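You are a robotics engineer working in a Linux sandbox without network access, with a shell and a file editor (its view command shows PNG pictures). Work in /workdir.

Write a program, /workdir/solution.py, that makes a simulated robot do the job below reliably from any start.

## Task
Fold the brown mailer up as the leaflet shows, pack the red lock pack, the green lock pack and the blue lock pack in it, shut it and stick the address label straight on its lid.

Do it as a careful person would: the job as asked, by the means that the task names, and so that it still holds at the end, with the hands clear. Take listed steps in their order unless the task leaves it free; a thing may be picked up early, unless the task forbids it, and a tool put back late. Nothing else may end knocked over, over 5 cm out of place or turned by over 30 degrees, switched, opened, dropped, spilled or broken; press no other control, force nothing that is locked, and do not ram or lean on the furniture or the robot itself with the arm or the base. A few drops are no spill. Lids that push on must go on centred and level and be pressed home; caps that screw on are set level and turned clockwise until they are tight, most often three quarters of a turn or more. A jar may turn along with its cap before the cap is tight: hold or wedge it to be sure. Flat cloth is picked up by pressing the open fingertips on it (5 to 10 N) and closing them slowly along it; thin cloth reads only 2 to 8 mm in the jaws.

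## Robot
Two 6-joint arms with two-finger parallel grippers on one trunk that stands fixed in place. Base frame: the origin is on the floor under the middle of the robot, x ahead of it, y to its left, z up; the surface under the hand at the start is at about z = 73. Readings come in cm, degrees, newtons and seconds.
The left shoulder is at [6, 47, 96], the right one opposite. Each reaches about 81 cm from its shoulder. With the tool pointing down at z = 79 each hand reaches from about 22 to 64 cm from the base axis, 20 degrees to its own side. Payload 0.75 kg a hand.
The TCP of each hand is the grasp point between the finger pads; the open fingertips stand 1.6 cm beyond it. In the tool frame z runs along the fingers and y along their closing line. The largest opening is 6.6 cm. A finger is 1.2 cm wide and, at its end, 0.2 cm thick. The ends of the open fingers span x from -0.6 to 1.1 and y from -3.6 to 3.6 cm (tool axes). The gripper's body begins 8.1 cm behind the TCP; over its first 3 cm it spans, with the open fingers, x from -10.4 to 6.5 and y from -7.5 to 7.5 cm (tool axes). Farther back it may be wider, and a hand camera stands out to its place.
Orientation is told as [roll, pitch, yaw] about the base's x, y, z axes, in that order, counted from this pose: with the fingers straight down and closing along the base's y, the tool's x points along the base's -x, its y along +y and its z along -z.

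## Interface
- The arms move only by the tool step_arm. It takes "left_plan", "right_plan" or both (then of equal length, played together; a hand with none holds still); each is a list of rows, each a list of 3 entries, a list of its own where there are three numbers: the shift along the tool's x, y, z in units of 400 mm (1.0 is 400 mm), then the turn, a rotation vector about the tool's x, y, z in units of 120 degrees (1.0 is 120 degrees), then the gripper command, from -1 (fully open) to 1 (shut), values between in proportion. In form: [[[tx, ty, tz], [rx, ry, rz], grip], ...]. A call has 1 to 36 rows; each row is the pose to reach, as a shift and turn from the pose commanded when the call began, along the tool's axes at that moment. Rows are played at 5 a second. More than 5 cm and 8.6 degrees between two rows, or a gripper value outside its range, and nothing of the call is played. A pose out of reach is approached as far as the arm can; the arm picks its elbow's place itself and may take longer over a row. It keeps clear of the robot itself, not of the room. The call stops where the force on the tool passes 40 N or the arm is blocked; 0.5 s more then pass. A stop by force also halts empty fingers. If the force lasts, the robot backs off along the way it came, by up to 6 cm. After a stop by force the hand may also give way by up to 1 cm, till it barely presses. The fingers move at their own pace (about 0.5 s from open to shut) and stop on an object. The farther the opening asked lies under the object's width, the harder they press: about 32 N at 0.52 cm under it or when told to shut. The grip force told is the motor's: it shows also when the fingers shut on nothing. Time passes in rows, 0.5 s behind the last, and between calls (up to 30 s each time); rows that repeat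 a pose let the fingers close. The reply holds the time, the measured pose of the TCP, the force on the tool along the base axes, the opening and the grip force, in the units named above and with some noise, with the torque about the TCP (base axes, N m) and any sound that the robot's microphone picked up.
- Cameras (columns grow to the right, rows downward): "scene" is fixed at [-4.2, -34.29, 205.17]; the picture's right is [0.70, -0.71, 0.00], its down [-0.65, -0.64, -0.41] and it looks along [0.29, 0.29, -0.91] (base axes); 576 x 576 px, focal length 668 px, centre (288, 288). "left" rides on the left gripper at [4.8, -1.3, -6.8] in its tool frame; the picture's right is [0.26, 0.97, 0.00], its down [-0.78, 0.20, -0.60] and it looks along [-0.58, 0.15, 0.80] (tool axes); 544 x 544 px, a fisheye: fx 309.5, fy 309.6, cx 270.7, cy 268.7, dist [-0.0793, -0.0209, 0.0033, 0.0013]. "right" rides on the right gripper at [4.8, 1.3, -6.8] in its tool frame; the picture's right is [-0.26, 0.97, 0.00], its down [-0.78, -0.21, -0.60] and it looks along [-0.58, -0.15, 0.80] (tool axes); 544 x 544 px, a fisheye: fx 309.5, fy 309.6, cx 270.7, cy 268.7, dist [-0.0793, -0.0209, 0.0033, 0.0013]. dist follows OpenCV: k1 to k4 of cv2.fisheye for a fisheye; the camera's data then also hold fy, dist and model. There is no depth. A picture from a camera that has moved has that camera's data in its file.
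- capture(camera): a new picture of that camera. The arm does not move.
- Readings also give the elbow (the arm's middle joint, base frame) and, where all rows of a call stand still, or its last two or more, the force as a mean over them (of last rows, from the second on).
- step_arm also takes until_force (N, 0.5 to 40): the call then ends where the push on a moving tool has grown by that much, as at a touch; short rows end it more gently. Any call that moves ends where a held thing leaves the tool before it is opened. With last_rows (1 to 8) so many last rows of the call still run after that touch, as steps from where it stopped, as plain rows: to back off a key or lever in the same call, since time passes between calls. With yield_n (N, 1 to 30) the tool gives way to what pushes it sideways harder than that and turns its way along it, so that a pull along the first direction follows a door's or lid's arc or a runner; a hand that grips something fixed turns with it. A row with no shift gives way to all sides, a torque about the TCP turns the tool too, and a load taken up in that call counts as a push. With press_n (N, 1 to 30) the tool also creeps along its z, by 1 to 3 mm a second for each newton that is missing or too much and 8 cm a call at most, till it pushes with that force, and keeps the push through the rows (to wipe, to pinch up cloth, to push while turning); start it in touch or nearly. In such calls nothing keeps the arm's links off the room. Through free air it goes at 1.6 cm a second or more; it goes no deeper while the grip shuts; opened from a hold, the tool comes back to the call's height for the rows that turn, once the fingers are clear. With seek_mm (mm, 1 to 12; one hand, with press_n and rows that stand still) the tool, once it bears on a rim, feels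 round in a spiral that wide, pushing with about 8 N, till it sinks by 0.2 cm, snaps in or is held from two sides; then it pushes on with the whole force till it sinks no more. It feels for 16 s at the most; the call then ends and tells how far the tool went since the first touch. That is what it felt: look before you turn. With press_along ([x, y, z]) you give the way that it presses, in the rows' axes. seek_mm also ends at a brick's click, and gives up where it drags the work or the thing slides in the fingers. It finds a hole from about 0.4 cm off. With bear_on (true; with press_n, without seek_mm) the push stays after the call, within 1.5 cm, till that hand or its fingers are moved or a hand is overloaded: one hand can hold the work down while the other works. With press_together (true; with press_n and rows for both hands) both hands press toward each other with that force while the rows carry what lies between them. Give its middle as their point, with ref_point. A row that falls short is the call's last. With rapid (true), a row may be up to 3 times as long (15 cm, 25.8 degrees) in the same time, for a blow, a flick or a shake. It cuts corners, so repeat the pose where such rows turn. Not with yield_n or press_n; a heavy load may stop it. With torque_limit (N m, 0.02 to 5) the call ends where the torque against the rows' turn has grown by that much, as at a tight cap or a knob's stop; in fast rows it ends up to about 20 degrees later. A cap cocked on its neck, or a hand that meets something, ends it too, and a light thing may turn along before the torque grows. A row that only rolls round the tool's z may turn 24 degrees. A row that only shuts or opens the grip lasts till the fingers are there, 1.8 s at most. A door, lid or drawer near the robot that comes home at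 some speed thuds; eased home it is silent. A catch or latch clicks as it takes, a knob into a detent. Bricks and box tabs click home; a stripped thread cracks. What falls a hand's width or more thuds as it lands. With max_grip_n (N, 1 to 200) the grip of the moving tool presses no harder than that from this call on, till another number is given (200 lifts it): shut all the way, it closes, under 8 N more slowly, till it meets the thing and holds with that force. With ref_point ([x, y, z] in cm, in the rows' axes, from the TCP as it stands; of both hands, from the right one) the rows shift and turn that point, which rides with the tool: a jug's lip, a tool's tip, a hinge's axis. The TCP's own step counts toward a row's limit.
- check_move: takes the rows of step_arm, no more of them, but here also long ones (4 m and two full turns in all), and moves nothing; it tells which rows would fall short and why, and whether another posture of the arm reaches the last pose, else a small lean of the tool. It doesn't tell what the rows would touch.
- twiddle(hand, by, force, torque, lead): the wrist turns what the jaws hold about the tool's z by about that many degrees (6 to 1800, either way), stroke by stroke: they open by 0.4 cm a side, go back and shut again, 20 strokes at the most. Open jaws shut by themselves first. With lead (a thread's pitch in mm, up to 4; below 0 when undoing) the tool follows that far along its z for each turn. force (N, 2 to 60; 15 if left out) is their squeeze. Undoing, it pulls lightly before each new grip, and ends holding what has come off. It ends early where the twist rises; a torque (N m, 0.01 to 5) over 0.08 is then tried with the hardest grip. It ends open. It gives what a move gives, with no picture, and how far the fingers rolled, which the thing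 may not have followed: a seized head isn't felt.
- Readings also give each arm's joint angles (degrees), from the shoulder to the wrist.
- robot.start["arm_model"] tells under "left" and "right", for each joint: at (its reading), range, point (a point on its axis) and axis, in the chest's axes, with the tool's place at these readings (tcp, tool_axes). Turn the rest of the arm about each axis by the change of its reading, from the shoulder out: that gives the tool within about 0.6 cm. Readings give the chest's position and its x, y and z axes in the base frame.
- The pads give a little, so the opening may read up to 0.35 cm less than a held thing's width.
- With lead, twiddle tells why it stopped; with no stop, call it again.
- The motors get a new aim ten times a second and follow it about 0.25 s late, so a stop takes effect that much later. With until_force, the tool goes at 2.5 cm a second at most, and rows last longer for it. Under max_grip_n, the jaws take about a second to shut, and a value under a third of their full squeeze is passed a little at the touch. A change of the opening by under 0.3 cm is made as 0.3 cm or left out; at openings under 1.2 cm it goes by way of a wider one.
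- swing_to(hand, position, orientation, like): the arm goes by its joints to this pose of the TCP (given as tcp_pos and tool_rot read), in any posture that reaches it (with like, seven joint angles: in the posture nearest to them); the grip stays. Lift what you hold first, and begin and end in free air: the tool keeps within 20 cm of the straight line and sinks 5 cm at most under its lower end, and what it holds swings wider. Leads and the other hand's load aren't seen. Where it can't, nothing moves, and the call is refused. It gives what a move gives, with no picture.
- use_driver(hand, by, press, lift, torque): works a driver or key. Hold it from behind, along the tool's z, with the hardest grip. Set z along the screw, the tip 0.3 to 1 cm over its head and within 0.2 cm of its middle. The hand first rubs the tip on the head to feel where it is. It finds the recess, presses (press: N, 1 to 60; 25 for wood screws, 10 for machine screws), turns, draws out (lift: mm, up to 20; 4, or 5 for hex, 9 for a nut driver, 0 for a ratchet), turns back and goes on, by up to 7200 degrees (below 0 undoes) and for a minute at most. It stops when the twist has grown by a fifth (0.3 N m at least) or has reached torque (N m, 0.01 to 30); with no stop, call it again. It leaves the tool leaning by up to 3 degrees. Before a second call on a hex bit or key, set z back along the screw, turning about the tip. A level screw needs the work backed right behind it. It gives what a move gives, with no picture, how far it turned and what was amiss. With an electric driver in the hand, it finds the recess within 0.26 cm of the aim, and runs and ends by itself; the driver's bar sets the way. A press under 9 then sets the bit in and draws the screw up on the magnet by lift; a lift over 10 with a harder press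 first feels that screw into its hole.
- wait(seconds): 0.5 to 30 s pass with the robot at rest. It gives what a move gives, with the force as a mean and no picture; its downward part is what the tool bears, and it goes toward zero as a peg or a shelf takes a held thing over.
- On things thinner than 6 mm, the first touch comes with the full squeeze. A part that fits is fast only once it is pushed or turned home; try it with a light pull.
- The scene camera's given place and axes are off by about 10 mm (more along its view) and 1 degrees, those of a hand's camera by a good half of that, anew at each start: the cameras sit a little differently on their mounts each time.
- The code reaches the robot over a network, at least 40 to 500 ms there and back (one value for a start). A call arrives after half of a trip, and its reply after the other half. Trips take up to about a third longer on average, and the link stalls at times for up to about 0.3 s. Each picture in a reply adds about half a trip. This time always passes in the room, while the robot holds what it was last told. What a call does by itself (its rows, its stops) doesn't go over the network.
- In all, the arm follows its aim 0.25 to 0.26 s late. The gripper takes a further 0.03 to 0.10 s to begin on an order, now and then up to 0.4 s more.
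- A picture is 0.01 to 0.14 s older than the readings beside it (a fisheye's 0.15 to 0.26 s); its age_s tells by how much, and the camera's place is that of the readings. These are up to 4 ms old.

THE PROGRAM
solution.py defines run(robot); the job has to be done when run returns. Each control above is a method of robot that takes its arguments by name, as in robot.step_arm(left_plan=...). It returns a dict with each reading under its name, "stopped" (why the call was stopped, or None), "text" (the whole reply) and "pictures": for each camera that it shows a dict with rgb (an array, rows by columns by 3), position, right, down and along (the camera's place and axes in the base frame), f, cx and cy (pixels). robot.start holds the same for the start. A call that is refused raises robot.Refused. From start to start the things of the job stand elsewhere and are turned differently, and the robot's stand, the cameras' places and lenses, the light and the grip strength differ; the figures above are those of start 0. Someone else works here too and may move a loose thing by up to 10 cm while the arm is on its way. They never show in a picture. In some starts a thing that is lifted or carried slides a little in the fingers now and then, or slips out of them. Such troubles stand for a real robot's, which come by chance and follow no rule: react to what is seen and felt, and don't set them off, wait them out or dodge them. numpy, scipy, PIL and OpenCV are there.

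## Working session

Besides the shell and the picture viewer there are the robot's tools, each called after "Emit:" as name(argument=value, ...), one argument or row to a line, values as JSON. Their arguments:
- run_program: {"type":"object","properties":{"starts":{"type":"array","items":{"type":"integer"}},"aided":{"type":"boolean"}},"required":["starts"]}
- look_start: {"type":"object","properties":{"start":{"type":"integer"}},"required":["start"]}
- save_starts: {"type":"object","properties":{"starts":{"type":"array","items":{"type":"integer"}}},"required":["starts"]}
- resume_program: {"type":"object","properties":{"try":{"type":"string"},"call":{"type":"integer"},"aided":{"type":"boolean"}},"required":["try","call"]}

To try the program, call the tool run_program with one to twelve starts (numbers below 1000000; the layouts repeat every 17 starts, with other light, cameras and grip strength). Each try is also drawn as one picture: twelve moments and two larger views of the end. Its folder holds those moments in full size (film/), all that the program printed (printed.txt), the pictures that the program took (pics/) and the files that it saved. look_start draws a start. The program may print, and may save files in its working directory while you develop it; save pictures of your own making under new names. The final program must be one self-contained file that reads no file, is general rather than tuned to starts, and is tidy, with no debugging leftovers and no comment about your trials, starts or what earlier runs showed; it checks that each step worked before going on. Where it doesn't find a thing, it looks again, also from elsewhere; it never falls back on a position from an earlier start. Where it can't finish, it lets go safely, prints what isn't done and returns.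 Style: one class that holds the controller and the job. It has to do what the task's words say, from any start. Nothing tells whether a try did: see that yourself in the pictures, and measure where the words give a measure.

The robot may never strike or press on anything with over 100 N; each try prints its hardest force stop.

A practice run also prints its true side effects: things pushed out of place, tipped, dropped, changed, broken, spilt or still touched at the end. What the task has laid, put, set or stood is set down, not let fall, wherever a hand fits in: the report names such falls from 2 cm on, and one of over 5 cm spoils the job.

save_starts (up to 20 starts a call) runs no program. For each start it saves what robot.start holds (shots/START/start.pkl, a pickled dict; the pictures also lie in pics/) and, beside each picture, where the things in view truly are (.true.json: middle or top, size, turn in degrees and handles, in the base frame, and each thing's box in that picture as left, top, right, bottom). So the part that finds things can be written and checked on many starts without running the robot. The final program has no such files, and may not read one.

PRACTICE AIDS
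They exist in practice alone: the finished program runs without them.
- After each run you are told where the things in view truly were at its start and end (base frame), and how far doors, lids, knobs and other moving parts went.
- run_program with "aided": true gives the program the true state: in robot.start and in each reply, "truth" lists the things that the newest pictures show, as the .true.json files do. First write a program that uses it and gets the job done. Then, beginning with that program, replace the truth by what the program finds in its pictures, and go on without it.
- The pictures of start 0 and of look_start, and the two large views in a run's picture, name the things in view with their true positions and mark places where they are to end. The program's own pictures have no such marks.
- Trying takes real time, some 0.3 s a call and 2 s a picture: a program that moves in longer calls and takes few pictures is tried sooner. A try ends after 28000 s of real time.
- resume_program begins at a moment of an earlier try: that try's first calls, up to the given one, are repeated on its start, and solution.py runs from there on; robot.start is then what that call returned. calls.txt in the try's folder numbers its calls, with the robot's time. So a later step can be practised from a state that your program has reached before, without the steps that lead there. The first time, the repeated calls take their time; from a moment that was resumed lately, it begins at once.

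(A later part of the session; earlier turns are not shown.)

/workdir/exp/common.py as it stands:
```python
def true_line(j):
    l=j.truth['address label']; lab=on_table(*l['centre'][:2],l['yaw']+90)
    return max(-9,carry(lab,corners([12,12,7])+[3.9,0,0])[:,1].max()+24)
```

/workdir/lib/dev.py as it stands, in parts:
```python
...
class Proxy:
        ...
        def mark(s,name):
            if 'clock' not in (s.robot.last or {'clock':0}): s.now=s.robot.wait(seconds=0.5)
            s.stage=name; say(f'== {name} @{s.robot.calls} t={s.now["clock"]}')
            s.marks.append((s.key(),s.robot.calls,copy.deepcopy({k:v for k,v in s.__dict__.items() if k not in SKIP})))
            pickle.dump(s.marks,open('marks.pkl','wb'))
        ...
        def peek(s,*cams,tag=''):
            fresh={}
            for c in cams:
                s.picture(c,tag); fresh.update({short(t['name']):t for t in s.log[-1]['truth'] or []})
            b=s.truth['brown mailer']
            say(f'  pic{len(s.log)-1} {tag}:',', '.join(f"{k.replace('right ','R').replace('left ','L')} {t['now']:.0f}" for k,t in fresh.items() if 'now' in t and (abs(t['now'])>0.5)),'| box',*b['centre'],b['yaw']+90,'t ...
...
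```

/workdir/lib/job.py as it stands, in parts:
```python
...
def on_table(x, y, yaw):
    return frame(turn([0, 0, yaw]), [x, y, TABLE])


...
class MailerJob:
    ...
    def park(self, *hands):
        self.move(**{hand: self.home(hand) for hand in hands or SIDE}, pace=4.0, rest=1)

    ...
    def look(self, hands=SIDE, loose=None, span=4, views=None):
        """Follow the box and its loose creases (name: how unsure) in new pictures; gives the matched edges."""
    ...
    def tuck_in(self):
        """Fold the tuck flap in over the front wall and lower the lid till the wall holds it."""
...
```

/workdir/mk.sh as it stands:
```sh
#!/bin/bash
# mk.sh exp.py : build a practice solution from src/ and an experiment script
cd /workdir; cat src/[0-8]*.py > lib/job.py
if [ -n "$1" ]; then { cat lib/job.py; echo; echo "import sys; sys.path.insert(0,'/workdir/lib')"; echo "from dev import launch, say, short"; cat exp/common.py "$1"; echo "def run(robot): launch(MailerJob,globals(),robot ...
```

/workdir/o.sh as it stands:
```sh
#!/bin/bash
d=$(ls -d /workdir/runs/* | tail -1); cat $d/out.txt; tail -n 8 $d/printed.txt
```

```bash
cd /workdir; cat src/30_hands.py src/40_packs.py
```

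```text
    # ------------------------------------------------------------------ common moves

    def home(self, hand):
        """Beside and above the mailer, with all of it in the hand camera's view."""
        return self.tip(hand, [2, 18, 20], [25, 0, 80], OPEN, place=on_table(max(31, self.box[0, 3]), self.line, 0))

    def park(self, *hands):
        self.move(**{hand: self.home(hand) for hand in hands or SIDE}, pace=4.0, rest=1)

    def rise(self, hand, height=4.0, width=None):
        self.move(**{hand: self.shifted(hand, height * UP, width)}, touching=True)

    def strain(self, hand, pose):
        """How far a pose lies out of the arm's easy reach or too near the platform, in cm."""
        joints = self.solve(hand, pose)
        distance, angle = apart(self.forward(hand, joints), pose)
        x, _, z = carry(pose, np.concatenate(self.hand_blocks(OPEN))).T
        cramped = np.maximum([22 - joints[2], 22 - joints[4], abs(joints[5]) - 160], 0).sum() / 10
        return distance + angle / 5 + cramped + max(0, np.minimum(20.3 - x, 86 - z).max())

    def look(self, hands=SIDE, loose=None, span=4, views=None):
        """Follow the box and its loose creases (name: how unsure) in new pictures; gives the matched edges."""
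        loose = loose or {}
        for wide in (False, True, True):
            views, box, fold = views or [self.picture(hand) for hand in hands], self.box, dict(self.fold)
            for reach, grain in [(12, 2.0)] * wide + [(span, 1.0)] * (span > 0):
                box = self.search(views, fold, box, reach, np.arange(-2, 2.1, 0.5 / grain) * reach * grain, grain)
                for name in loose:
                    fold[name] = self.scan(views, box, fold, name) if loose[name] > 9 else fold[name]
            box, fold, _, edges = self.track(views, box, fold, loose)
            if edges['good'][edges['free']].mean() > 0.55:
                self.box, self.fold = box, fold
                return edges
            say('   poor look',edges['good'][edges['free']].mean())
            if wide:
                self.park(*hands)
                views = None
        raise Failed('the mailer was lost from sight')

    def hold(self, hand, point, angles, press=16, above=5.0):
        """Press the card on the table with the shut fingertips."""
        self.move(**{hand: [self.tip(hand, [*point, z], angles) for z in (above, 1.2)]})
        self.move(**{hand: [self.tip(hand, [*point, CARD], angles, force=-force * UP) for force in (0, press)]},
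                  pace=1.0, touching=True)

    def clamp(self, hand, point=(0.5, 20), width=OPEN, press=20):
        """Press this hand's side wall on the table with both open fingertips, so that the blank cannot turn."""
        def at(tilt, height, force=0):
            return self.tip(hand, [*point, height], [10, tilt, -90], width, force=-force * UP)

        self.move(**{hand: [at(4, 6), at(4, 1.5)]})
        heights = []
        for tilt in (4, -4):
            self.move(**{hand: [at(tilt, 0.55), at(tilt, 0.55, 10)]}, pace=1.0, touching=True)
            heights.append(min(self.tip_at(hand, finger)[2] for finger in (-1, 1)))
        tilt = np.clip(np.degrees((heights[1] - heights[0]) / (width + 0.2)), -3, 3)
        self.move(**{hand: at(tilt, np.mean(heights), press)}, touching=True)
        say('   clamp',hand,np.round(heights,2),round(tilt,1),[round(self.tip_at(hand,f)[2],2) for f in (1,-1)],self.now[hand+'_contact_force'],self.now[hand+'_torque'])

    def unhold(self, hand, shift=(0, 0, 5)):
        self.move(**{hand: [self.shifted(hand, 0.3 * UP), self.shifted(hand, shift)]}, touching=True)

    def drag(self, goal, spots):
        """Slide the flat blank to a place under one fingertip of each hand."""
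        start, ways = self.box, {}
        self.move(**{hand: [self.tip(hand, [*spots[hand], z], [0, 0, 0]) for z in (6, 1.2)] for hand in SIDE})
        for hand in SIDE:
            poses = [self.tip(hand, [*spots[hand], CARD], [0, 0, 0], place=between(start, goal, share))[0]
                     for share in (0, 0, 0, 0.33, 0.67, 1)]
            along = unit(poses[-1][:3, 3] - poses[0][:3, 3])
            ways[hand] = [(pose, 0.0, force) for pose, force in zip(poses, [0 * UP, -12 * UP] + [5 * along - 12 * UP] * 4)]
        self.move(**ways, pace=1.2, touching=True)
        self.box = goal
        self.move(**{hand: [self.shifted(hand, z * UP) for z in (0.5, 6)] for hand in SIDE}, touching=True)

    def bring(self, x, spots, within=0.7):
        """Slide the mailer square in front of the robot, this far ahead."""
        goal = on_table(x, self.line, 0)
        for _ in range(4):
            if np.max(np.divide(apart(self.box, goal), [within, 3 * within])) < 1:
                return
            self.drag(goal, spots)
            self.park()
            self.look()
        raise Failed('the mailer could not be brought into place')

    # ------------------------------------------------------------------ handling the packs

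    def pack_grasp(self, pack, yaw, pitch, height=0.0, width=OPEN):
        return self.tip('left', [0, 0, 0.7 + height], [0, pitch, yaw], width, place=pack)

    def choose_grasp(self, pack, goals):
        """The grasp (yaw, pitch) and the first of the goals that the left hand reaches with it."""
        def cost(place, yaw, pitch):
            pose = self.pack_grasp(place, yaw, pitch)[0]
            x, y, z = carry(pose, np.concatenate(self.hand_blocks(OPEN))).T
            leaflet = np.minimum(x - 60 - 0.3 * (z - TABLE), min(27, place[1, 3]) - y).max()
            along, across, ahead = carry(inverse(lid), np.stack([x, y, z], 1)).T
            behind = np.min([along - 12, 30 - along, 14 - np.abs(across), 0.5 - ahead], 0).max()
            return self.strain('left', pose) + 0.3 * max(0, leaflet) + 0.3 * max(0, behind)

        lid = self.panel_poses(self.box, self.fold)[NAMES.index('lid')]
        grasps = [(yaw, pitch) for pitch in (0, 12, -12, 25, -25, 35, -35) for yaw in (0, 180)]
        costs = {grasp: cost(pack, *grasp) + abs(grasp[1]) / 200 for grasp in grasps}
        options = []
        for goal in goals:
            for grasp in sorted(grasps, key=costs.get)[:6]:
                options.append((costs[grasp] + cost(goal, *grasp), grasp, goal))
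                if options[-1][0] < 0.3:
                    return options[-1][1:]
        return min(options, key=lambda option: option[0])[1:]

    def pick(self, colour, goals):
        """Take up a pack so that it can be set on one of the goals; gives the grasp and that goal."""
        for _ in range(3):
            grasp, goal = self.choose_grasp(self.packs[colour], goals)
            before = self.packs[colour]
            self.move(left=self.pack_grasp(before, *grasp, 8), pace=4.0, rest=2)
            sight = self.see_pack(self.picture('left'), colour, before[2, 3] - TABLE)
            if sight is None:
                self.find_packs([colour])
                continue
            pack = sight[0] if sight[0][:3, 0] @ before[:3, 0] > 0 else sight[0] @ frame(turn([0, 0, 180]))
            self.packs[colour] = pack
            if np.max(np.divide(apart(pack, before), [2, 15])) > 1:
                continue
            self.go(left=self.pack_grasp(pack, *grasp, 2.2))
            self.move(left=self.pack_grasp(pack, *grasp), pace=1.5)
            self.grip('left', 3.5)
            held = abs(self.now['left_width'] - PACK[1]) < 0.6
            if held and self.move(left=self.pack_grasp(pack, *grasp, 3, 3.5), touching=True):
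                return grasp, goal
            self.grip('left', OPEN)
            self.rise('left', 6)
        raise Failed(f'the {colour} pack could not be picked up')

    def set_down(self, colour, grasp, goal, width=OPEN):
        """Lower the held pack on its goal and let go."""
        done = (self.go(left=self.pack_grasp(goal, *grasp, 2.6, 3.5))
                and self.move(left=self.pack_grasp(goal, *grasp, -0.1, 3.5), pace=1.0, touching=True))
        self.grip('left', width)
        self.packs[colour] = goal
        self.rise('left', 7)
        return done

    def find_packs(self, colours=COLOURS):
        """Look over the table with the left hand till these packs have been seen."""
        missing = list(colours)
        for point, angles in (([38, 20, 20], [0, 10, 0]), ([50, 18, 18], [0, 15, 0]), ([30, 24, 16], [0, 0, 0]),
                              ([44, 24, 20], [10, -3, 70]), ([36, 4, 24], [10, 10, 0])):
            self.move(left=self.tip('left', point, angles, OPEN, place=FLOOR), pace=4.0, rest=2)
            seen = self.see_packs([self.picture('left')], missing)
            missing = [colour for colour in missing if colour not in seen]
            if not missing:
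                return
        raise Failed(f'the {missing[0]} pack was not found')

    def clearance(self, place, zones, colour):
        """The gap between a pack at this place and the zones, and that between its grasp and the other packs."""
        rim = carry(place, [[x, y, 0] for x in np.linspace(-3.6, 3.6, 5) for y in (-2.4, 0, 2.4)])
        wide = np.r_[rim, carry(place, [[x, y, 0] for x in (-1.2, 1.2) for y in (-4.0, 4.0)])]
        others = [carry(pack, corners(PACK + [0, 1.5, 0])) for name, pack in self.packs.items() if name != colour]
        return (min(outside(zone, rim).min() for zone in zones),
                min(outside(other, wide).min() for other in others))

    def parking_spots(self, colour, zones):
        """Places for a pack outside the zones, the farthest into the table's far left corner first."""
        spots = []
        for yaw in (0, 90):
            depth = PACK[yaw // 90] / 2
            for x in np.arange(59.5 - depth, 24, -1.0):
                for y in np.arange(self.leftmost, -5, -1.0):
                    spot = on_table(x, y, yaw)
                    if min(self.clearance(spot, zones, colour)) > 0.2:
                        spots.append(spot)
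        spots.sort(key=lambda spot: -spot[1, 3] - 0.5 * spot[0, 3])
        piles = [frame(None, PACK[2] * UP) @ pack for name, pack in self.packs.items()
                 if name != colour and self.clearance(pack, zones, name)[0] > -0.5 and not self.covered(name)]
        return [spot @ frame(turn([0, 0, yaw])) for spot in spots[:8] or piles for yaw in (0, 180)]

    def covered(self, colour):
        """Whether another pack lies on this one."""
        gaps = [pack[:3, 3] - self.packs[colour][:3, 3] for pack in self.packs.values()]
        return any(gap[2] > 1 and np.hypot(*gap[:2]) < 5 for gap in gaps)

    def make_room(self, zones):
        """Carry the packs that lie in these zones to free places."""
        for _ in range(8):
            crowding = [colour for colour in COLOURS if self.clearance(self.packs[colour], zones, colour)[0] < -0.5]
            if not crowding:
                return
            colour = max(crowding, key=lambda name: self.packs[name][0, 3])
            spots = self.parking_spots(colour, zones)
            if not spots:
                raise Failed(f'there is no room to put the {colour} pack aside')
            if not self.set_down(colour, *self.pick(colour, spots)):
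                self.find_packs([colour])
        raise Failed('the packs could not be put aside')

    @staticmethod
    def work_zones(line):
        """What the blank and the hands sweep while it is folded with its middle on this y."""
        return [np.array([[x, y] for x in xs for y in (-40, line + reach)])
                for xs, reach in (((10, 51.5), 24.5), ((22, 50.5), 33), ((10, 58), 9))]

    def pack_in(self, colour, point):
        """Carry a pack round the open lid and set it on this point in the box."""
        def beside(x, height):
            return self.box @ frame(turn([-15, 0, 0]), [x, 20, height]) @ frame((inverse(self.box) @ goal)[:3, :3])

        grasp, goal = self.pick(colour, [self.box @ frame(turn([0, 0, yaw]), point) for yaw in (0, 180)])
        way = [beside(max(0, (inverse(self.box) @ self.packs[colour])[0, 3] - 5), 5), beside(0, 5), beside(0, 8.5),
               frame(None, (8.5 - point[2]) * UP) @ goal]
        self.move(left=[self.pack_grasp(place, *grasp, 0, 3.5) for place in way]); self.where('left')
        self.set_down(colour, grasp, goal, 5.6); self.where('left')
        sight = self.see_pack(self.picture('left'), colour, point[2])
        say('  in', None if sight is None else ((inverse(self.box) @ sight[0])[:3, 3], heading(inverse(self.box) @ sight[0])), self.truth[colour + ' lock pack']['centre'])
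        self.move(left=[self.pack_grasp(place, *grasp, 1) for place in way[:1:-1]], pace=4.0)
```

```bash
cd /workdir; cat src/50_fold.py; ls exp; cat exp/e40.py exp/e41.py 2>/dev/null
```

```text
    # ------------------------------------------------------------------ folding

    def spot(self, name, point, **angles):
        """Where in the box frame a point of a panel of the flat blank is, with some creases at other angles."""
        return carry(self.panel_poses(frame(), {**self.fold, **angles})[NAMES.index(name)], point)

    def catch_edge(self, hand, place, edge, length, pitch=0, spin=0, gap=0.6):
        """Close one fingertip against a free edge while the other presses on the card; whether it grips.

        In the frame of this place the flap points toward the hand's own side.
        """
        def at(roll, height, press=0.0, push=0.0):
            point = [edge[0], edge[1] + gap - OPEN / 2, height + 0.55 * abs(sin(pitch))]
            return self.tip(hand, point, [roll, pitch, spin], OPEN, place=place, force=[0, -push, -press])

        self.go(**{hand: [at(0, 5), at(0, 1.4)]})
        self.move(**{hand: [at(0, CARD), at(0, CARD, 10)]}, pace=0.7, touching=True)
        card = self.tip_at(hand, cos(spin))[2]
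        self.move(**{hand: at(5, CARD, 10)}, touching=True)
        roll = np.clip(np.degrees((card - self.tip_at(hand, -cos(spin))[2] - 0.06) / (OPEN + 0.2)), -1, 4)
        self.move(**{hand: at(roll, CARD / 2, 16, 3)}, touching=True)
        self.play([{hand: (self.sent[hand], length - 1.8)}], max_grip_n=7)
        return self.now[hand + '_width'] > length - 1.3

    def roll_up(self, hand, place, edge, length, most, pitch=0, spin=0, gap=0.6):
        """Catch a flap's edge, roll it up as far as the arm reaches and let it go."""
        caught = self.catch_edge(hand, place, edge, length, pitch, spin, gap)
        start, width, force = self.aimed(hand), self.width[hand], self.force[hand]
        pivot = carry(place, [edge[0], SIDE[hand] * (edge[1] - length - 0.2), CARD / 2])

        def at(angle):
            rotation = turn(SIDE[hand] * angle * place[:3, 0])
            return frame(rotation, pivot - rotation @ pivot) @ start

        angle = caught * next((angle for angle in range(most, 20, -3) if self.strain(hand, at(angle)) < 0.3), 20)
        if caught:
            steps = (1, 2, 3.5, 6, *np.linspace(10, angle, angle // 4))
            self.move(**{hand: [(at(step), width, force) for step in steps]}, touching=True, rest=4)
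            caught = self.now[hand + '_width'] > width + 0.4
        say('   roll',angle,caught,self.now[hand + '_width'])
        self.move(**{hand: [(at(angle), OPEN, share * force) for share in (0.3, 0)]}, touching=True, max_grip_n=200)
        self.move(**{hand: [self.shifted(hand, 3 * UP), (frame(None, 7 * UP) @ start, OPEN, np.zeros(3))]}, touching=True)
        return angle * caught

    def fork(self, angle, point, width=OPEN):
        """The left hand's waypoint with its lower fingertip on a point of the lid, the back wall being at this angle."""
        spin = np.interp(angle + self.fold['lid'], [0, 36, 150], [0, 40, 93])
        return self.tip('left', self.spot('lid', point, back=angle), [58, 0, spin], width, finger=-1)

    def open_wing(self):
        """Crease the left wing till a finger fits under it."""
        for attempt in range(6):
            peak = self.fold['left wing'] + self.roll_up('left', self.box, (19.9, 13.6), 5.4, 44, pitch=-22)
            self.fold['left wing'] = max(self.fold['left wing'], 0.5 * (peak - 13))
            self.park('left')
            self.look(loose={'left wing': 8})
            if self.fold['left wing'] > 12.5:
                return
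        raise Failed('the lid could not be lifted off the table')

    def swing_back_wall(self, peak):
        """Push the back wall up to an angle with a finger behind the lid."""
        rest = self.fold['back']
        if rest < 15:
            x = 19.3
            self.go(left=[self.fork(0, [x, 16.5, z]) for z in (5, 0.7)])
            way = [self.fork(angle, [x, y, 0.45]) for angle, y in ((0, 14.5), (0, 9.0), (3, 8.4), (8, 7.6), (16, 7))]
        else:
            x = 18.2
            self.go(left=[self.fork(rest, [x, 17, z]) for z in (2, -2.0)])
            way = [self.fork(rest, [x, 8.5, -2.0])]
        way += [self.fork(angle, [x, 7, 0]) for angle in (*np.arange(max(30, rest + 5), peak, 8), peak)]
        self.move(left=way, pace=1.2, touching=True)

    def leave_lid(self, start, rest):
        """Let the back wall swing back to its rest and draw the fingers out sideways."""
        way = [self.fork(angle, [18.5, 7, 0]) for angle in np.arange(start, rest - 15, -8)]
        self.move(left=way + [self.fork(rest - 15, [18.5, 18, 0])], pace=2.0, touching=True)
        self.fold['back'] = rest

    def bear_down(self, hand, pose, width, direction):
        """Push a wall over till the tool is at this pose, and give the crease time to set."""
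        force = 8
        for _ in range(5):
            self.move(**{hand: (pose, width, force * direction)}, pace=1.0, touching=True)
            miss = self.tool(hand)[2, 3] - pose[2, 3]; say('   bear',force,miss,self.now[hand+'_contact_force'])
            if miss < 0.12:
                break
            force = min(force + 8 * miss, 26)
        self.peek(hand)
        self.now = self.robot.wait(seconds=10)
        self.peek(hand); self.where(hand)

    def lid_pinch(self, wall, lid, width):
        """The left hand's waypoint with its far pad flat on the back of the lid."""
        place = self.box @ frame(turn([0, 90 - wall - lid, 0]), self.spot('back', [12.2, 0, CARD / 2], back=wall))
        return self.tip('left', [CARD / 2 + 0.1, 7, 6], [54, 0, 90], width, -1, place)

    def set_back_wall(self, peak=147):
        """Overbend the back wall by pressing the upright lid down on it, which leaves the lid leaning back."""
        self.swing_back_wall(88)
        self.move(left=[self.lid_pinch(92, 0, width) for width in (5, 0.3)], pace=1.0, touching=True)
        self.grip('left', 0); self.where('left'); self.peek('left')
        way = [self.lid_pinch(wall, 98 - wall, 0.3)[0] for wall in np.linspace(98, peak, 8)]
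        self.move(left=[(pose, 0.0, np.zeros(3)) for pose in way[:-1]], pace=1.0, touching=True)
        self.bear_down('left', way[-1], 0.0, -UP)
        self.move(left=[(pose, 0.0, np.zeros(3)) for pose in way[:-4:-1]], pace=1.5, touching=True)
        self.move(left=[self.lid_pinch(118, -26, 2.5), self.lid_pinch(100, -30, 5)], pace=1.5, touching=True)
        self.fold.update(back=0.6 * peak, lid=-23)
        self.move(left=[self.fork(self.fold['back'], [18.5, y, -2]) for y in (7, 18)], pace=2.0, touching=True)

    def front_hook(self, angle, reach, drop=0.0, width=2.0):
        """The right hand's waypoint with its near fingertip behind the front wall."""
        point = [3.2, 5.9 + reach * cos(angle), CARD / 2 + reach * sin(angle) - drop]
        lean = np.interp(angle, [20, 60, 150], [2, 14, 8])
        return self.tip('right', point, [lean, 17, 0], width, -1, self.box @ frame(turn([0, 0, -90])))

    def sweep_front_wall(self, peak):
        """Hook the front wall's edge and push it over."""
        rest = self.fold['front']
        drop = min(1.3, 6.3 * sin(rest) - 0.6)
        self.go(right=[self.front_hook(rest, 7.0, down, OPEN) for down in (-4, drop + 0.7 * sin(rest))])
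        self.play([{'right': (self.sent['right'], 3.0)}], max_grip_n=4)
        width = self.now['right_width']; self.where('right',-1); self.where('left'); self.peek('right')
        reach = 7.1 - (OPEN - width) / 2
        way = [self.front_hook(angle, reach, drop - 0.6 * max(0, sin(angle) - sin(rest)), width) for angle in np.arange(rest + 2, 58, 5)]
        self.move(right=[(pose, 3.0, force) for pose, _, force in way], pace=0.8, touching=True); self.where('right',-1); self.where('left'); self.peek('right')
        way = [self.front_hook(angle, 5.0, width=3.0) for angle in np.linspace(72, peak, 8)]
        self.move(right=way, pace=1.0, touching=True, rest=12, max_grip_n=200); self.where('right',-1); self.peek('right')
        way = [self.front_hook(angle, 5.0, width=3.0) for angle in np.linspace(peak, 70, 6)] + [self.front_hook(70, 5, -6, 3.0)]
        self.move(right=way, pace=1.5, touching=True)
        self.fold['front'] = 0.58 * peak

    def ear_push(self, hand, wall, angle, lift=0.0):
        """The waypoint with the shut fingertips on the outside of an ear.

        The left ears are pushed low, to spare the walls, which nothing holds up yet.
        """
        name, back, low = f'{hand} {wall} ear', wall == 'back', hand == 'left'
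        ahead = np.interp(angle, [-45, 0, 15, 70, 130], [0, 12, 14, -16, -20] if back else [-6, -12, -12, -6, -4])
        leans = [44, 46, 48] if low else [46, 30, 18] if back else [18, 18, 18]
        lean, height, reach = (np.interp(angle, [15, 80, 130], values)
                               for values in (leans, [7.4, 8.6, 8.2] if low else [8, 9.6, 9.8], [13.5, 13.1, 13.0]))
        upright = np.interp(angle, [-10, 15, 80], [self.fold[wall], 97, 94]) if low else 90
        point = self.spot(name, [height if back else -height, SIDE[hand] * reach, -0.3], **{wall: upright, name: max(angle, -40)})
        point[0] += np.sign(point[0]) * max(0, -40 - angle) / 10
        return self.tip(hand, point * [1, SIDE[hand], 1] + lift * np.array([0, sin(lean), cos(lean)]), [lean, ahead, 0])

    def sweep_ear(self, hand, wall, peak=145):
        """Push an ear in, past its place."""
        name = f'{hand} {wall} ear'
        start = self.fold[name] - 25
        self.move(**{hand: [self.ear_push(hand, wall, start, lift) for lift in (8, 0)]})
        self.move(**{hand: [self.ear_push(hand, wall, angle) for angle in np.linspace(start + 16, peak, 13)]},
                  pace=1.2, touching=True, rest=8); self.peek(OTHER[hand],hand)
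        self.move(**{hand: [self.ear_push(hand, wall, angle, lift) for angle, lift in ((100, 0), (70, 0.5), (60, 8))]},
                  touching=True)
        self.fold[name] = 0.56 * peak

    def open_side(self, hand):
        """Crease a side's inner wall till a finger fits under its edge."""
        name = f'{hand} inner'
        for attempt in range(6):
            peak = self.fold[name] + self.roll_up(hand, self.box, (-0.8, 22.55), 6.25, 44, pitch=-6, spin=180, gap=0.45)
            self.fold[name] = max(self.fold[name], 0.5 * (peak - 13))
            self.park(hand)
            self.look(loose={name: 8})
            if self.fold[name] > 12.5:
                return
        raise Failed(f'the {hand} side wall could not be lifted off the table')

    def side_touch(self, hand, y, z, lean, width, finger):
        """The waypoint with a fingertip here in the cross-section of this hand's side wall."""
        return self.tip(hand, [-0.8, y, z], [lean, np.interp(lean, [0, 25], [-14, -8]), 0], width, finger)

    def straddle(self, height, width, press=0):
        """The right hand's waypoint with one finger on the base and the other outside the front wall."""
        return self.tip('right', [-2.3, 5, height], [19, 3, -90], width, 1, force=-press * UP)

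    def wall_pinch(self, height, width, place=None, press=0):
        """The left hand's waypoint astride the finished left wall."""
        return self.tip('left', [-2, 9, height], [0, -15, 0], width, place=place, force=-press * UP)

    def grasp_box(self):
        """Take hold of the finished left wall."""
        self.go(left=[self.wall_pinch(height, 4.5) for height in (11, 7.5)])
        self.move(left=self.wall_pinch(1.6, 4.5), pace=1.5)
        self.move(left=self.wall_pinch(1.6, 0), touching=True, rest=3)
        return 0.5 < self.now['left_width'] < 1.3

    def release_box(self):
        self.move(left=[self.wall_pinch(height, 3) for height in (1.6, 1.6, 1.6, 10)], touching=True)

    def roll_side(self, hand):
        """Raise a side wall, fold its inner half over the ears and pinch it flat against them."""
        def follow(points, pace=1.0):
            self.move(**{hand: [self.side_touch(hand, *point) for point in points]}, pace=pace, touching=True, rest=1)
            self.where(hand,points[-1][-1],np.round(points[-1][:2],1)); self.peek(hand)

        self.go(**{hand: [self.side_touch(hand, 23.3, z, 52, OPEN, -1) for z in (6, 0.75)]})
        arc = [(9.33 + 8.15 * cos(angle), CARD / 2 + 8.15 * sin(angle), np.interp(angle, [10, 90], [52, 30]), OPEN, -1)
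               for angle in (12, 24, 38, 52, 66, 80, 93)]
        follow([(17.6, 0.6, 52, OPEN, -1)] + arc[:2])
        follow(arc[2:4])
        follow(arc[4:] + [(y, z, 30, OPEN, -1) for y, z in ((8.0, 7.7), (7.4, 7.2), (6.9, 6.7))])
        follow([(6.7, 6.7, 25, 0.4, -1)], 0.4)
        follow([(5.8, 6.7, -6, 0.4, 1)])
        follow([(5.7, 6.7, -12, 2.5, 1), (5.6, 6.7, -11, OPEN, 1)], 0.3)
        follow([(5.4, 5.6, 10, OPEN, 1), (5.3, 4.8, 3, 4.6, 1)], 0.8)
        if hand == 'left':
            self.move(right=self.straddle(CARD, 4.3, 14), touching=True, rest=1)
        follow([(5.9, 3.6, 0, 3.7, 1), (6.9, 2.2, 0, 2.8, 1), (7.3, 1.3, 0, 2.6, 1)], 0.6)
        follow([(8.95, 1.6, 0, 0, 0)], 0.15)
        flat = self.now[hand + '_width'] < 1.1
        self.move(**{hand: [self.side_touch(hand, 9, z, 0, 3.5, 0) for z in (1.6, 1.6, 1.6, 10)]}, touching=True)
        return flat

    def latch(self, hand):
        """Stroke down the side wall with a light pinch till its tabs click into the base; gives the clicks."""
        def at(height, width, press=0):
            return *self.side_touch(hand, 9, height, 0, width, 0)[:2], -press * UP

        self.move(**{hand: at(2.4, 3)}, pace=1.5)
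        self.move(**{hand: at(2.4, 0)}, touching=True, rest=5, max_grip_n=7)
        clicks = self.now['text'].count('click')
        self.move(**{hand: [at(1.9, 0, 8), at(0.9, 0, 8)]}, pace=0.4, touching=True, rest=1)
        clicks += self.now['text'].count('click')
        self.move(**{hand: [at(height, 3.5) for height in (0.9, 0.9, 0.9, 10)]}, touching=True, max_grip_n=200)
        return clicks
common.py
e1.py
e10.py
e11.py
e12.py
e13.py
e14.py
e15.py
e16.py
e17.py
e18.py
e19.py
e2.py
e20.py
e21.py
e22.py
e23.py
e24.py
e25.py
e26.py
e27.py
e28.py
e29.py
e3.py
e30.py
e31.py
e32.py
e33.py
e34.py
e35.py
e36.py
e37.py
e38.py
e39.py
e4.py
e40.py
e41.py
e5.py
e6.py
e7.py
e8.py
e9.py
side.py
def script(j):
    if j.stage=='packed':
        say(j.take_lid('left')); j.where('left')
        j.crease_tuck(118); j.peek('right'); j.mark('tuck')
    if j.stage=='tuck':
        j.fold_wing('right')
        j.move(left=[j.lid_touch('left',0,y,0,5,0) for y in (6.5,6.5,17)],touching=True)
        j.fold_wing('left'); j.mark('pinched wings')
    if j.stage=='pinched wings':
        j.move(**{h:j.leave_wing(h) for h in SIDE},pace=1.2,touching=True,max_grip_n=200)
        j.fold.update({'left wing':100,'right wing':100,'lid':-10})
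        j.park(); j.look(loose={'lid':15,'tuck':8,'left wing':8,'right wing':8}); j.peek('scene'); j.mark('creased')
def script(j):
    j.shut(); j.unhold('left'); j.fold.update(lid=88,tuck=90); j.park(); j.peek('left','right','scene'); j.mark('shut')
```

```bash
cd /workdir; cat > exp/e42.py <<'EOF'
def script(j):
    j.fold.update(lid=50,tuck=45); j.box=on_table(33,3,0)
    j.look(loose={'lid':8,'tuck':8},span=0)
    j.tuck_in(); j.mark('tucked')
    j.park(); j.peek('left','right','scene'); j.mark('tucked2')
EOF
./mk.sh exp/e42.py
```

```text
(no output)
```

Emit:
resume_program(
  try="077_start4",
  call=480,
  aided=true,
)

```text
start 4: the program ran to its end; ended at 1026 s after 27 calls; force stops 0; side effects: none; picture: runs/078_start4/film.png
truly, at the start (base frame, cm): brown mailer middle [28.7, -3.6, 73.1], turned -103.0 degrees; red lock pack middle [26.3, 26.7, 74.0], turned -96.0 degrees; brown mailer inside top [29.1, -3.6, 73.3], turned -103.0 degrees; green lock pack middle [37.5, 25.1, 74.0], turned 89.0 degrees; blue lock pack middle [45.9, 14.7, 74.0], turned -88.0 degrees; address label middle [49.5, -35.0, 80.5], turned -111.0 degrees; brown mailer left inner wall middle [33.1, 15.4, 73.1], turned to 0.0 degrees (shut 90.0, open 0.0); brown mailer left wall top middle [32.3, 12.0, 73.1], turned to 0.0 degrees (shut 90.0, open 0.0); brown mailer left back ear middle [40.0, 5.7, 73.1], turned to 0.0 degrees (shut 90.0, open 0.0); brown mailer left outer wall middle [31.5, 8.6, 73.1], turned to -0.0 degrees (shut 90.0, open 0.0); brown mailer right back ear middle [34.7, -16.9, 73.1], turned to 0.0 degrees (shut 90.0, open 0.0); brown mailer left lid wing middle [48.6, 2.6, 73.1], turned to 0.0 degrees (shut 90.0, open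 0.0); brown mailer right outer wall middle [25.8, -15.7, 73.1], turned to -0.0 degrees (shut 90.0, open 0.0); brown mailer right wall top middle [25.0, -19.1, 73.1], turned to 0.0 degrees (shut 90.0, open 0.0); brown mailer back wall middle [37.5, -5.6, 73.1], turned to -0.0 degrees (shut 90.0, open 0.0); brown mailer right inner wall middle [24.3, -22.5, 73.1], turned to 0.0 degrees (shut 90.0, open 0.0)
truly, at the end (base frame, cm): brown mailer middle [34.6, 2.1, 73.1], turned -79.0 degrees; red lock pack middle [35.0, -0.9, 74.3], turned -78.0 degrees; brown mailer inside top [35.0, 2.2, 73.3], turned -79.0 degrees; green lock pack middle [33.7, 5.4, 74.3], turned -78.0 degrees; blue lock pack middle [34.4, 2.3, 76.3], turned 103.0 degrees; address label middle [49.5, -35.0, 80.5], turned -111.0 degrees; brown mailer left lid wing middle [33.4, 10.0, 82.3], turned to 93.7 degrees (shut 90.0, open 0.0); brown mailer right lid wing middle [36.4, -5.4, 82.3], turned to 102.9 degrees (shut 90.0, open 0.0); brown mailer left wall top middle [32.9, 10.9, 79.5], turned to 80.9 degrees (shut 90.0, open 0.0); brown mailer right wall top middle [36.3, -6.8, 79.5], turned to 81.8 degrees (shut 90.0, open 0.0); brown mailer tuck flap middle [30.2, 1.2, 87.7], turned to 55.4 degrees (shut 90.0, open 0.0); brown mailer left outer wall middle [32.8, 11.3, 76.3], turned to 89.6 degrees (shut 90.0, open 0.0); brown mailer lid middle [36.7, 2.5, 83.8], turned to 41.1 degrees (shut 90.0, open 0.0); brown mailer left inner wall middle [33.0, 10.6, 76.5], turned to 98.3 degrees (shut 90.0, open 0.0); brown mailer right outer wall middle [36.4, -7.1, 76.3], turned to 89.6 degrees (shut 90.0, open 0.0); brown mailer back wall middle [40.4, 3.2, 76.3], turned to 90.1 degrees (shut 90.0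, open 0.0)
truly, parts that move: brown mailer left inner wall turns from 90 (shut) to 0 (open) degrees: 0 at the start, 0 to 98.3 on the way, 98.3 at the end; brown mailer left wall top turns from 90 (shut) to 0 (open) degrees: 0 at the start, 0 to 80.9 on the way, 80.9 at the end; brown mailer left back ear turns from 90 (shut) to 0 (open) degrees: 0 at the start, 0 to 0 on the way, 0 at the end; brown mailer left outer wall turns from 90 (shut) to 0 (open) degrees: -0 at the start, -0 to 89.6 on the way, 89.6 at the end; brown mailer right back ear turns from 90 (shut) to 0 (open) degrees: 0 at the start, 0 to 0 on the way, 0 at the end; brown mailer left lid wing turns from 90 (shut) to 0 (open) degrees: 0 at the start, 0 to 93.8 on the way, 93.7 at the end; brown mailer right outer wall turns from 90 (shut) to 0 (open) degrees: -0 at the start, -0 to 89.6 on the way, 89.6 at the end; brown mailer right wall top turns from 90 (shut) to 0 (open) degrees: 0 at the start, 0 to 81.8 on the way, 81.8 at the end
```

```bash
cd /workdir; ./o.sh; python3 lib/view.py - "range(len(L))" 4 400
```

```text
resumed 0.02 077_start4 shut
  look1 [33.2  3.2] -0.1 err [ 0.2  0.2 -0.1] good 529/618 lid 53/52 tuck 43/43
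   l tip [2.79 0.1  9.3 ] miss [ 0.14  0.12 -0.04] F [14. -8. -7.] w 5.68
   l tip [6.45 0.14 4.7 ] miss [ 0.14  0.12 -0.04] F [14. -8. -7.] w 5.68
  pic2 : lid 52, back 91, Lwing 94, Ltop 81, Linner 98, Rwing 103, Louter 90, Rtop 82, front 91, tuck 43 | box 32.9 3.0 73.1 0.0 tilt 0
  80 r tip [-8.14  0.12  7.94] miss [ 0.37 -0.12 -0.13] F [-1.  2.  5.] w 0.0
  pic3 : tuck 83, lid 51, back 91, front 91, Lwing 94, Ltop 81, Linner 98, Rwing 103, Rtop 82, Router 90 | box 33.0 3.0 73.1 0.0 tilt 0
  100 r tip [-6.52  0.36  7.02] miss [ 0.23 -0.36 -0.19] F [-1.  3.  4.] w 0.0
  pic4 : tuck 99, lid 50, back 90, front 91, Lwing 94, Ltop 81, Rwing 103, Linner 98, Rtop 82, Router 90 | box 33.1 2.9 73.1 2.0 tilt 0
  120 r tip [-4.68  0.3   6.7 ] miss [ 0.03 -0.28 -0.47] F [ -7. -12.   2.] w 0.0
  pic5 : tuck 115, lid 48, back 90, front 91, Lwing 94, Rwing 103, Ltop 81, Rtop 82, Linner 98, Router 90 | box 33.2 3.0 73.1 2.0 tilt 0
  56 r tip [-4.47  0.2   6.67] miss [ 0.26 -0.19 -0.46] F [ 3. 13. -6.] w 0.0
   l tip [3.31 0.27 9.68] miss [0.83 0.31 0.49] F [14. -5. -2.] w 5.71
  pic6 : tuck 115, lid 48, front 91, back 90, Lwing 94, Rwing 103, Ltop 81, Rtop 82, Linner 98, Router 90 | box 33.3 3.0 73.2 2.0 tilt 0
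   ?495 {'r platform': 0.1}
  64 r tip [-4.84  0.26  6.62] miss [ 0.13 -0.24 -0.49] F [ 2. 14. -6.] w 0.0
   l tip [3.23 0.23 9.66] miss [1.13 0.3  0.94] F [14. -6. -0.] w 5.71
  pic7 : tuck 110, lid 49, front 91, back 90, Lwing 94, Rwing 103, Ltop 81, Rtop 82, Linner 98, Router 90 | box 33.3 3.0 73.1 2.0 tilt 0
   ?497 {'r platform': 0.6}
  73 r tip [-5.04  0.22  6.63] miss [ 0.27 -0.21 -0.46] F [ 2. 10. -7.] w 0.0
   l tip [3.15 0.22 9.56] miss [1.33 0.31 1.49] F [12. -4.  3.] w 5.47
  pic8 : tuck 108, lid 51, front 91, back 90, Lwing 94, Rwing 103, Ltop 81, Rtop 82, Linner 98, Router 90 | box 33.3 3.0 73.1 2.0 tilt 0
  pic9 : tuck 51, lid 46, back 90, Lwing 94, front 91, Rwing 103, Ltop 81, Rtop 82, Linner 98, Router 90 | box 33.2 3.1 73.1 2.0 tilt 0
== tucked @502 t=1018.8
  pic12 : Lwing 94, Rwing 103, Ltop 81, Rtop 82, tuck 55, Louter 90, lid 41, Linner 98, Router 90, back 90 | box 34.6 2.1 73.1 11.0 tilt 0
== tucked2 @507 t=1025.9
end @507 t=1025.9
```

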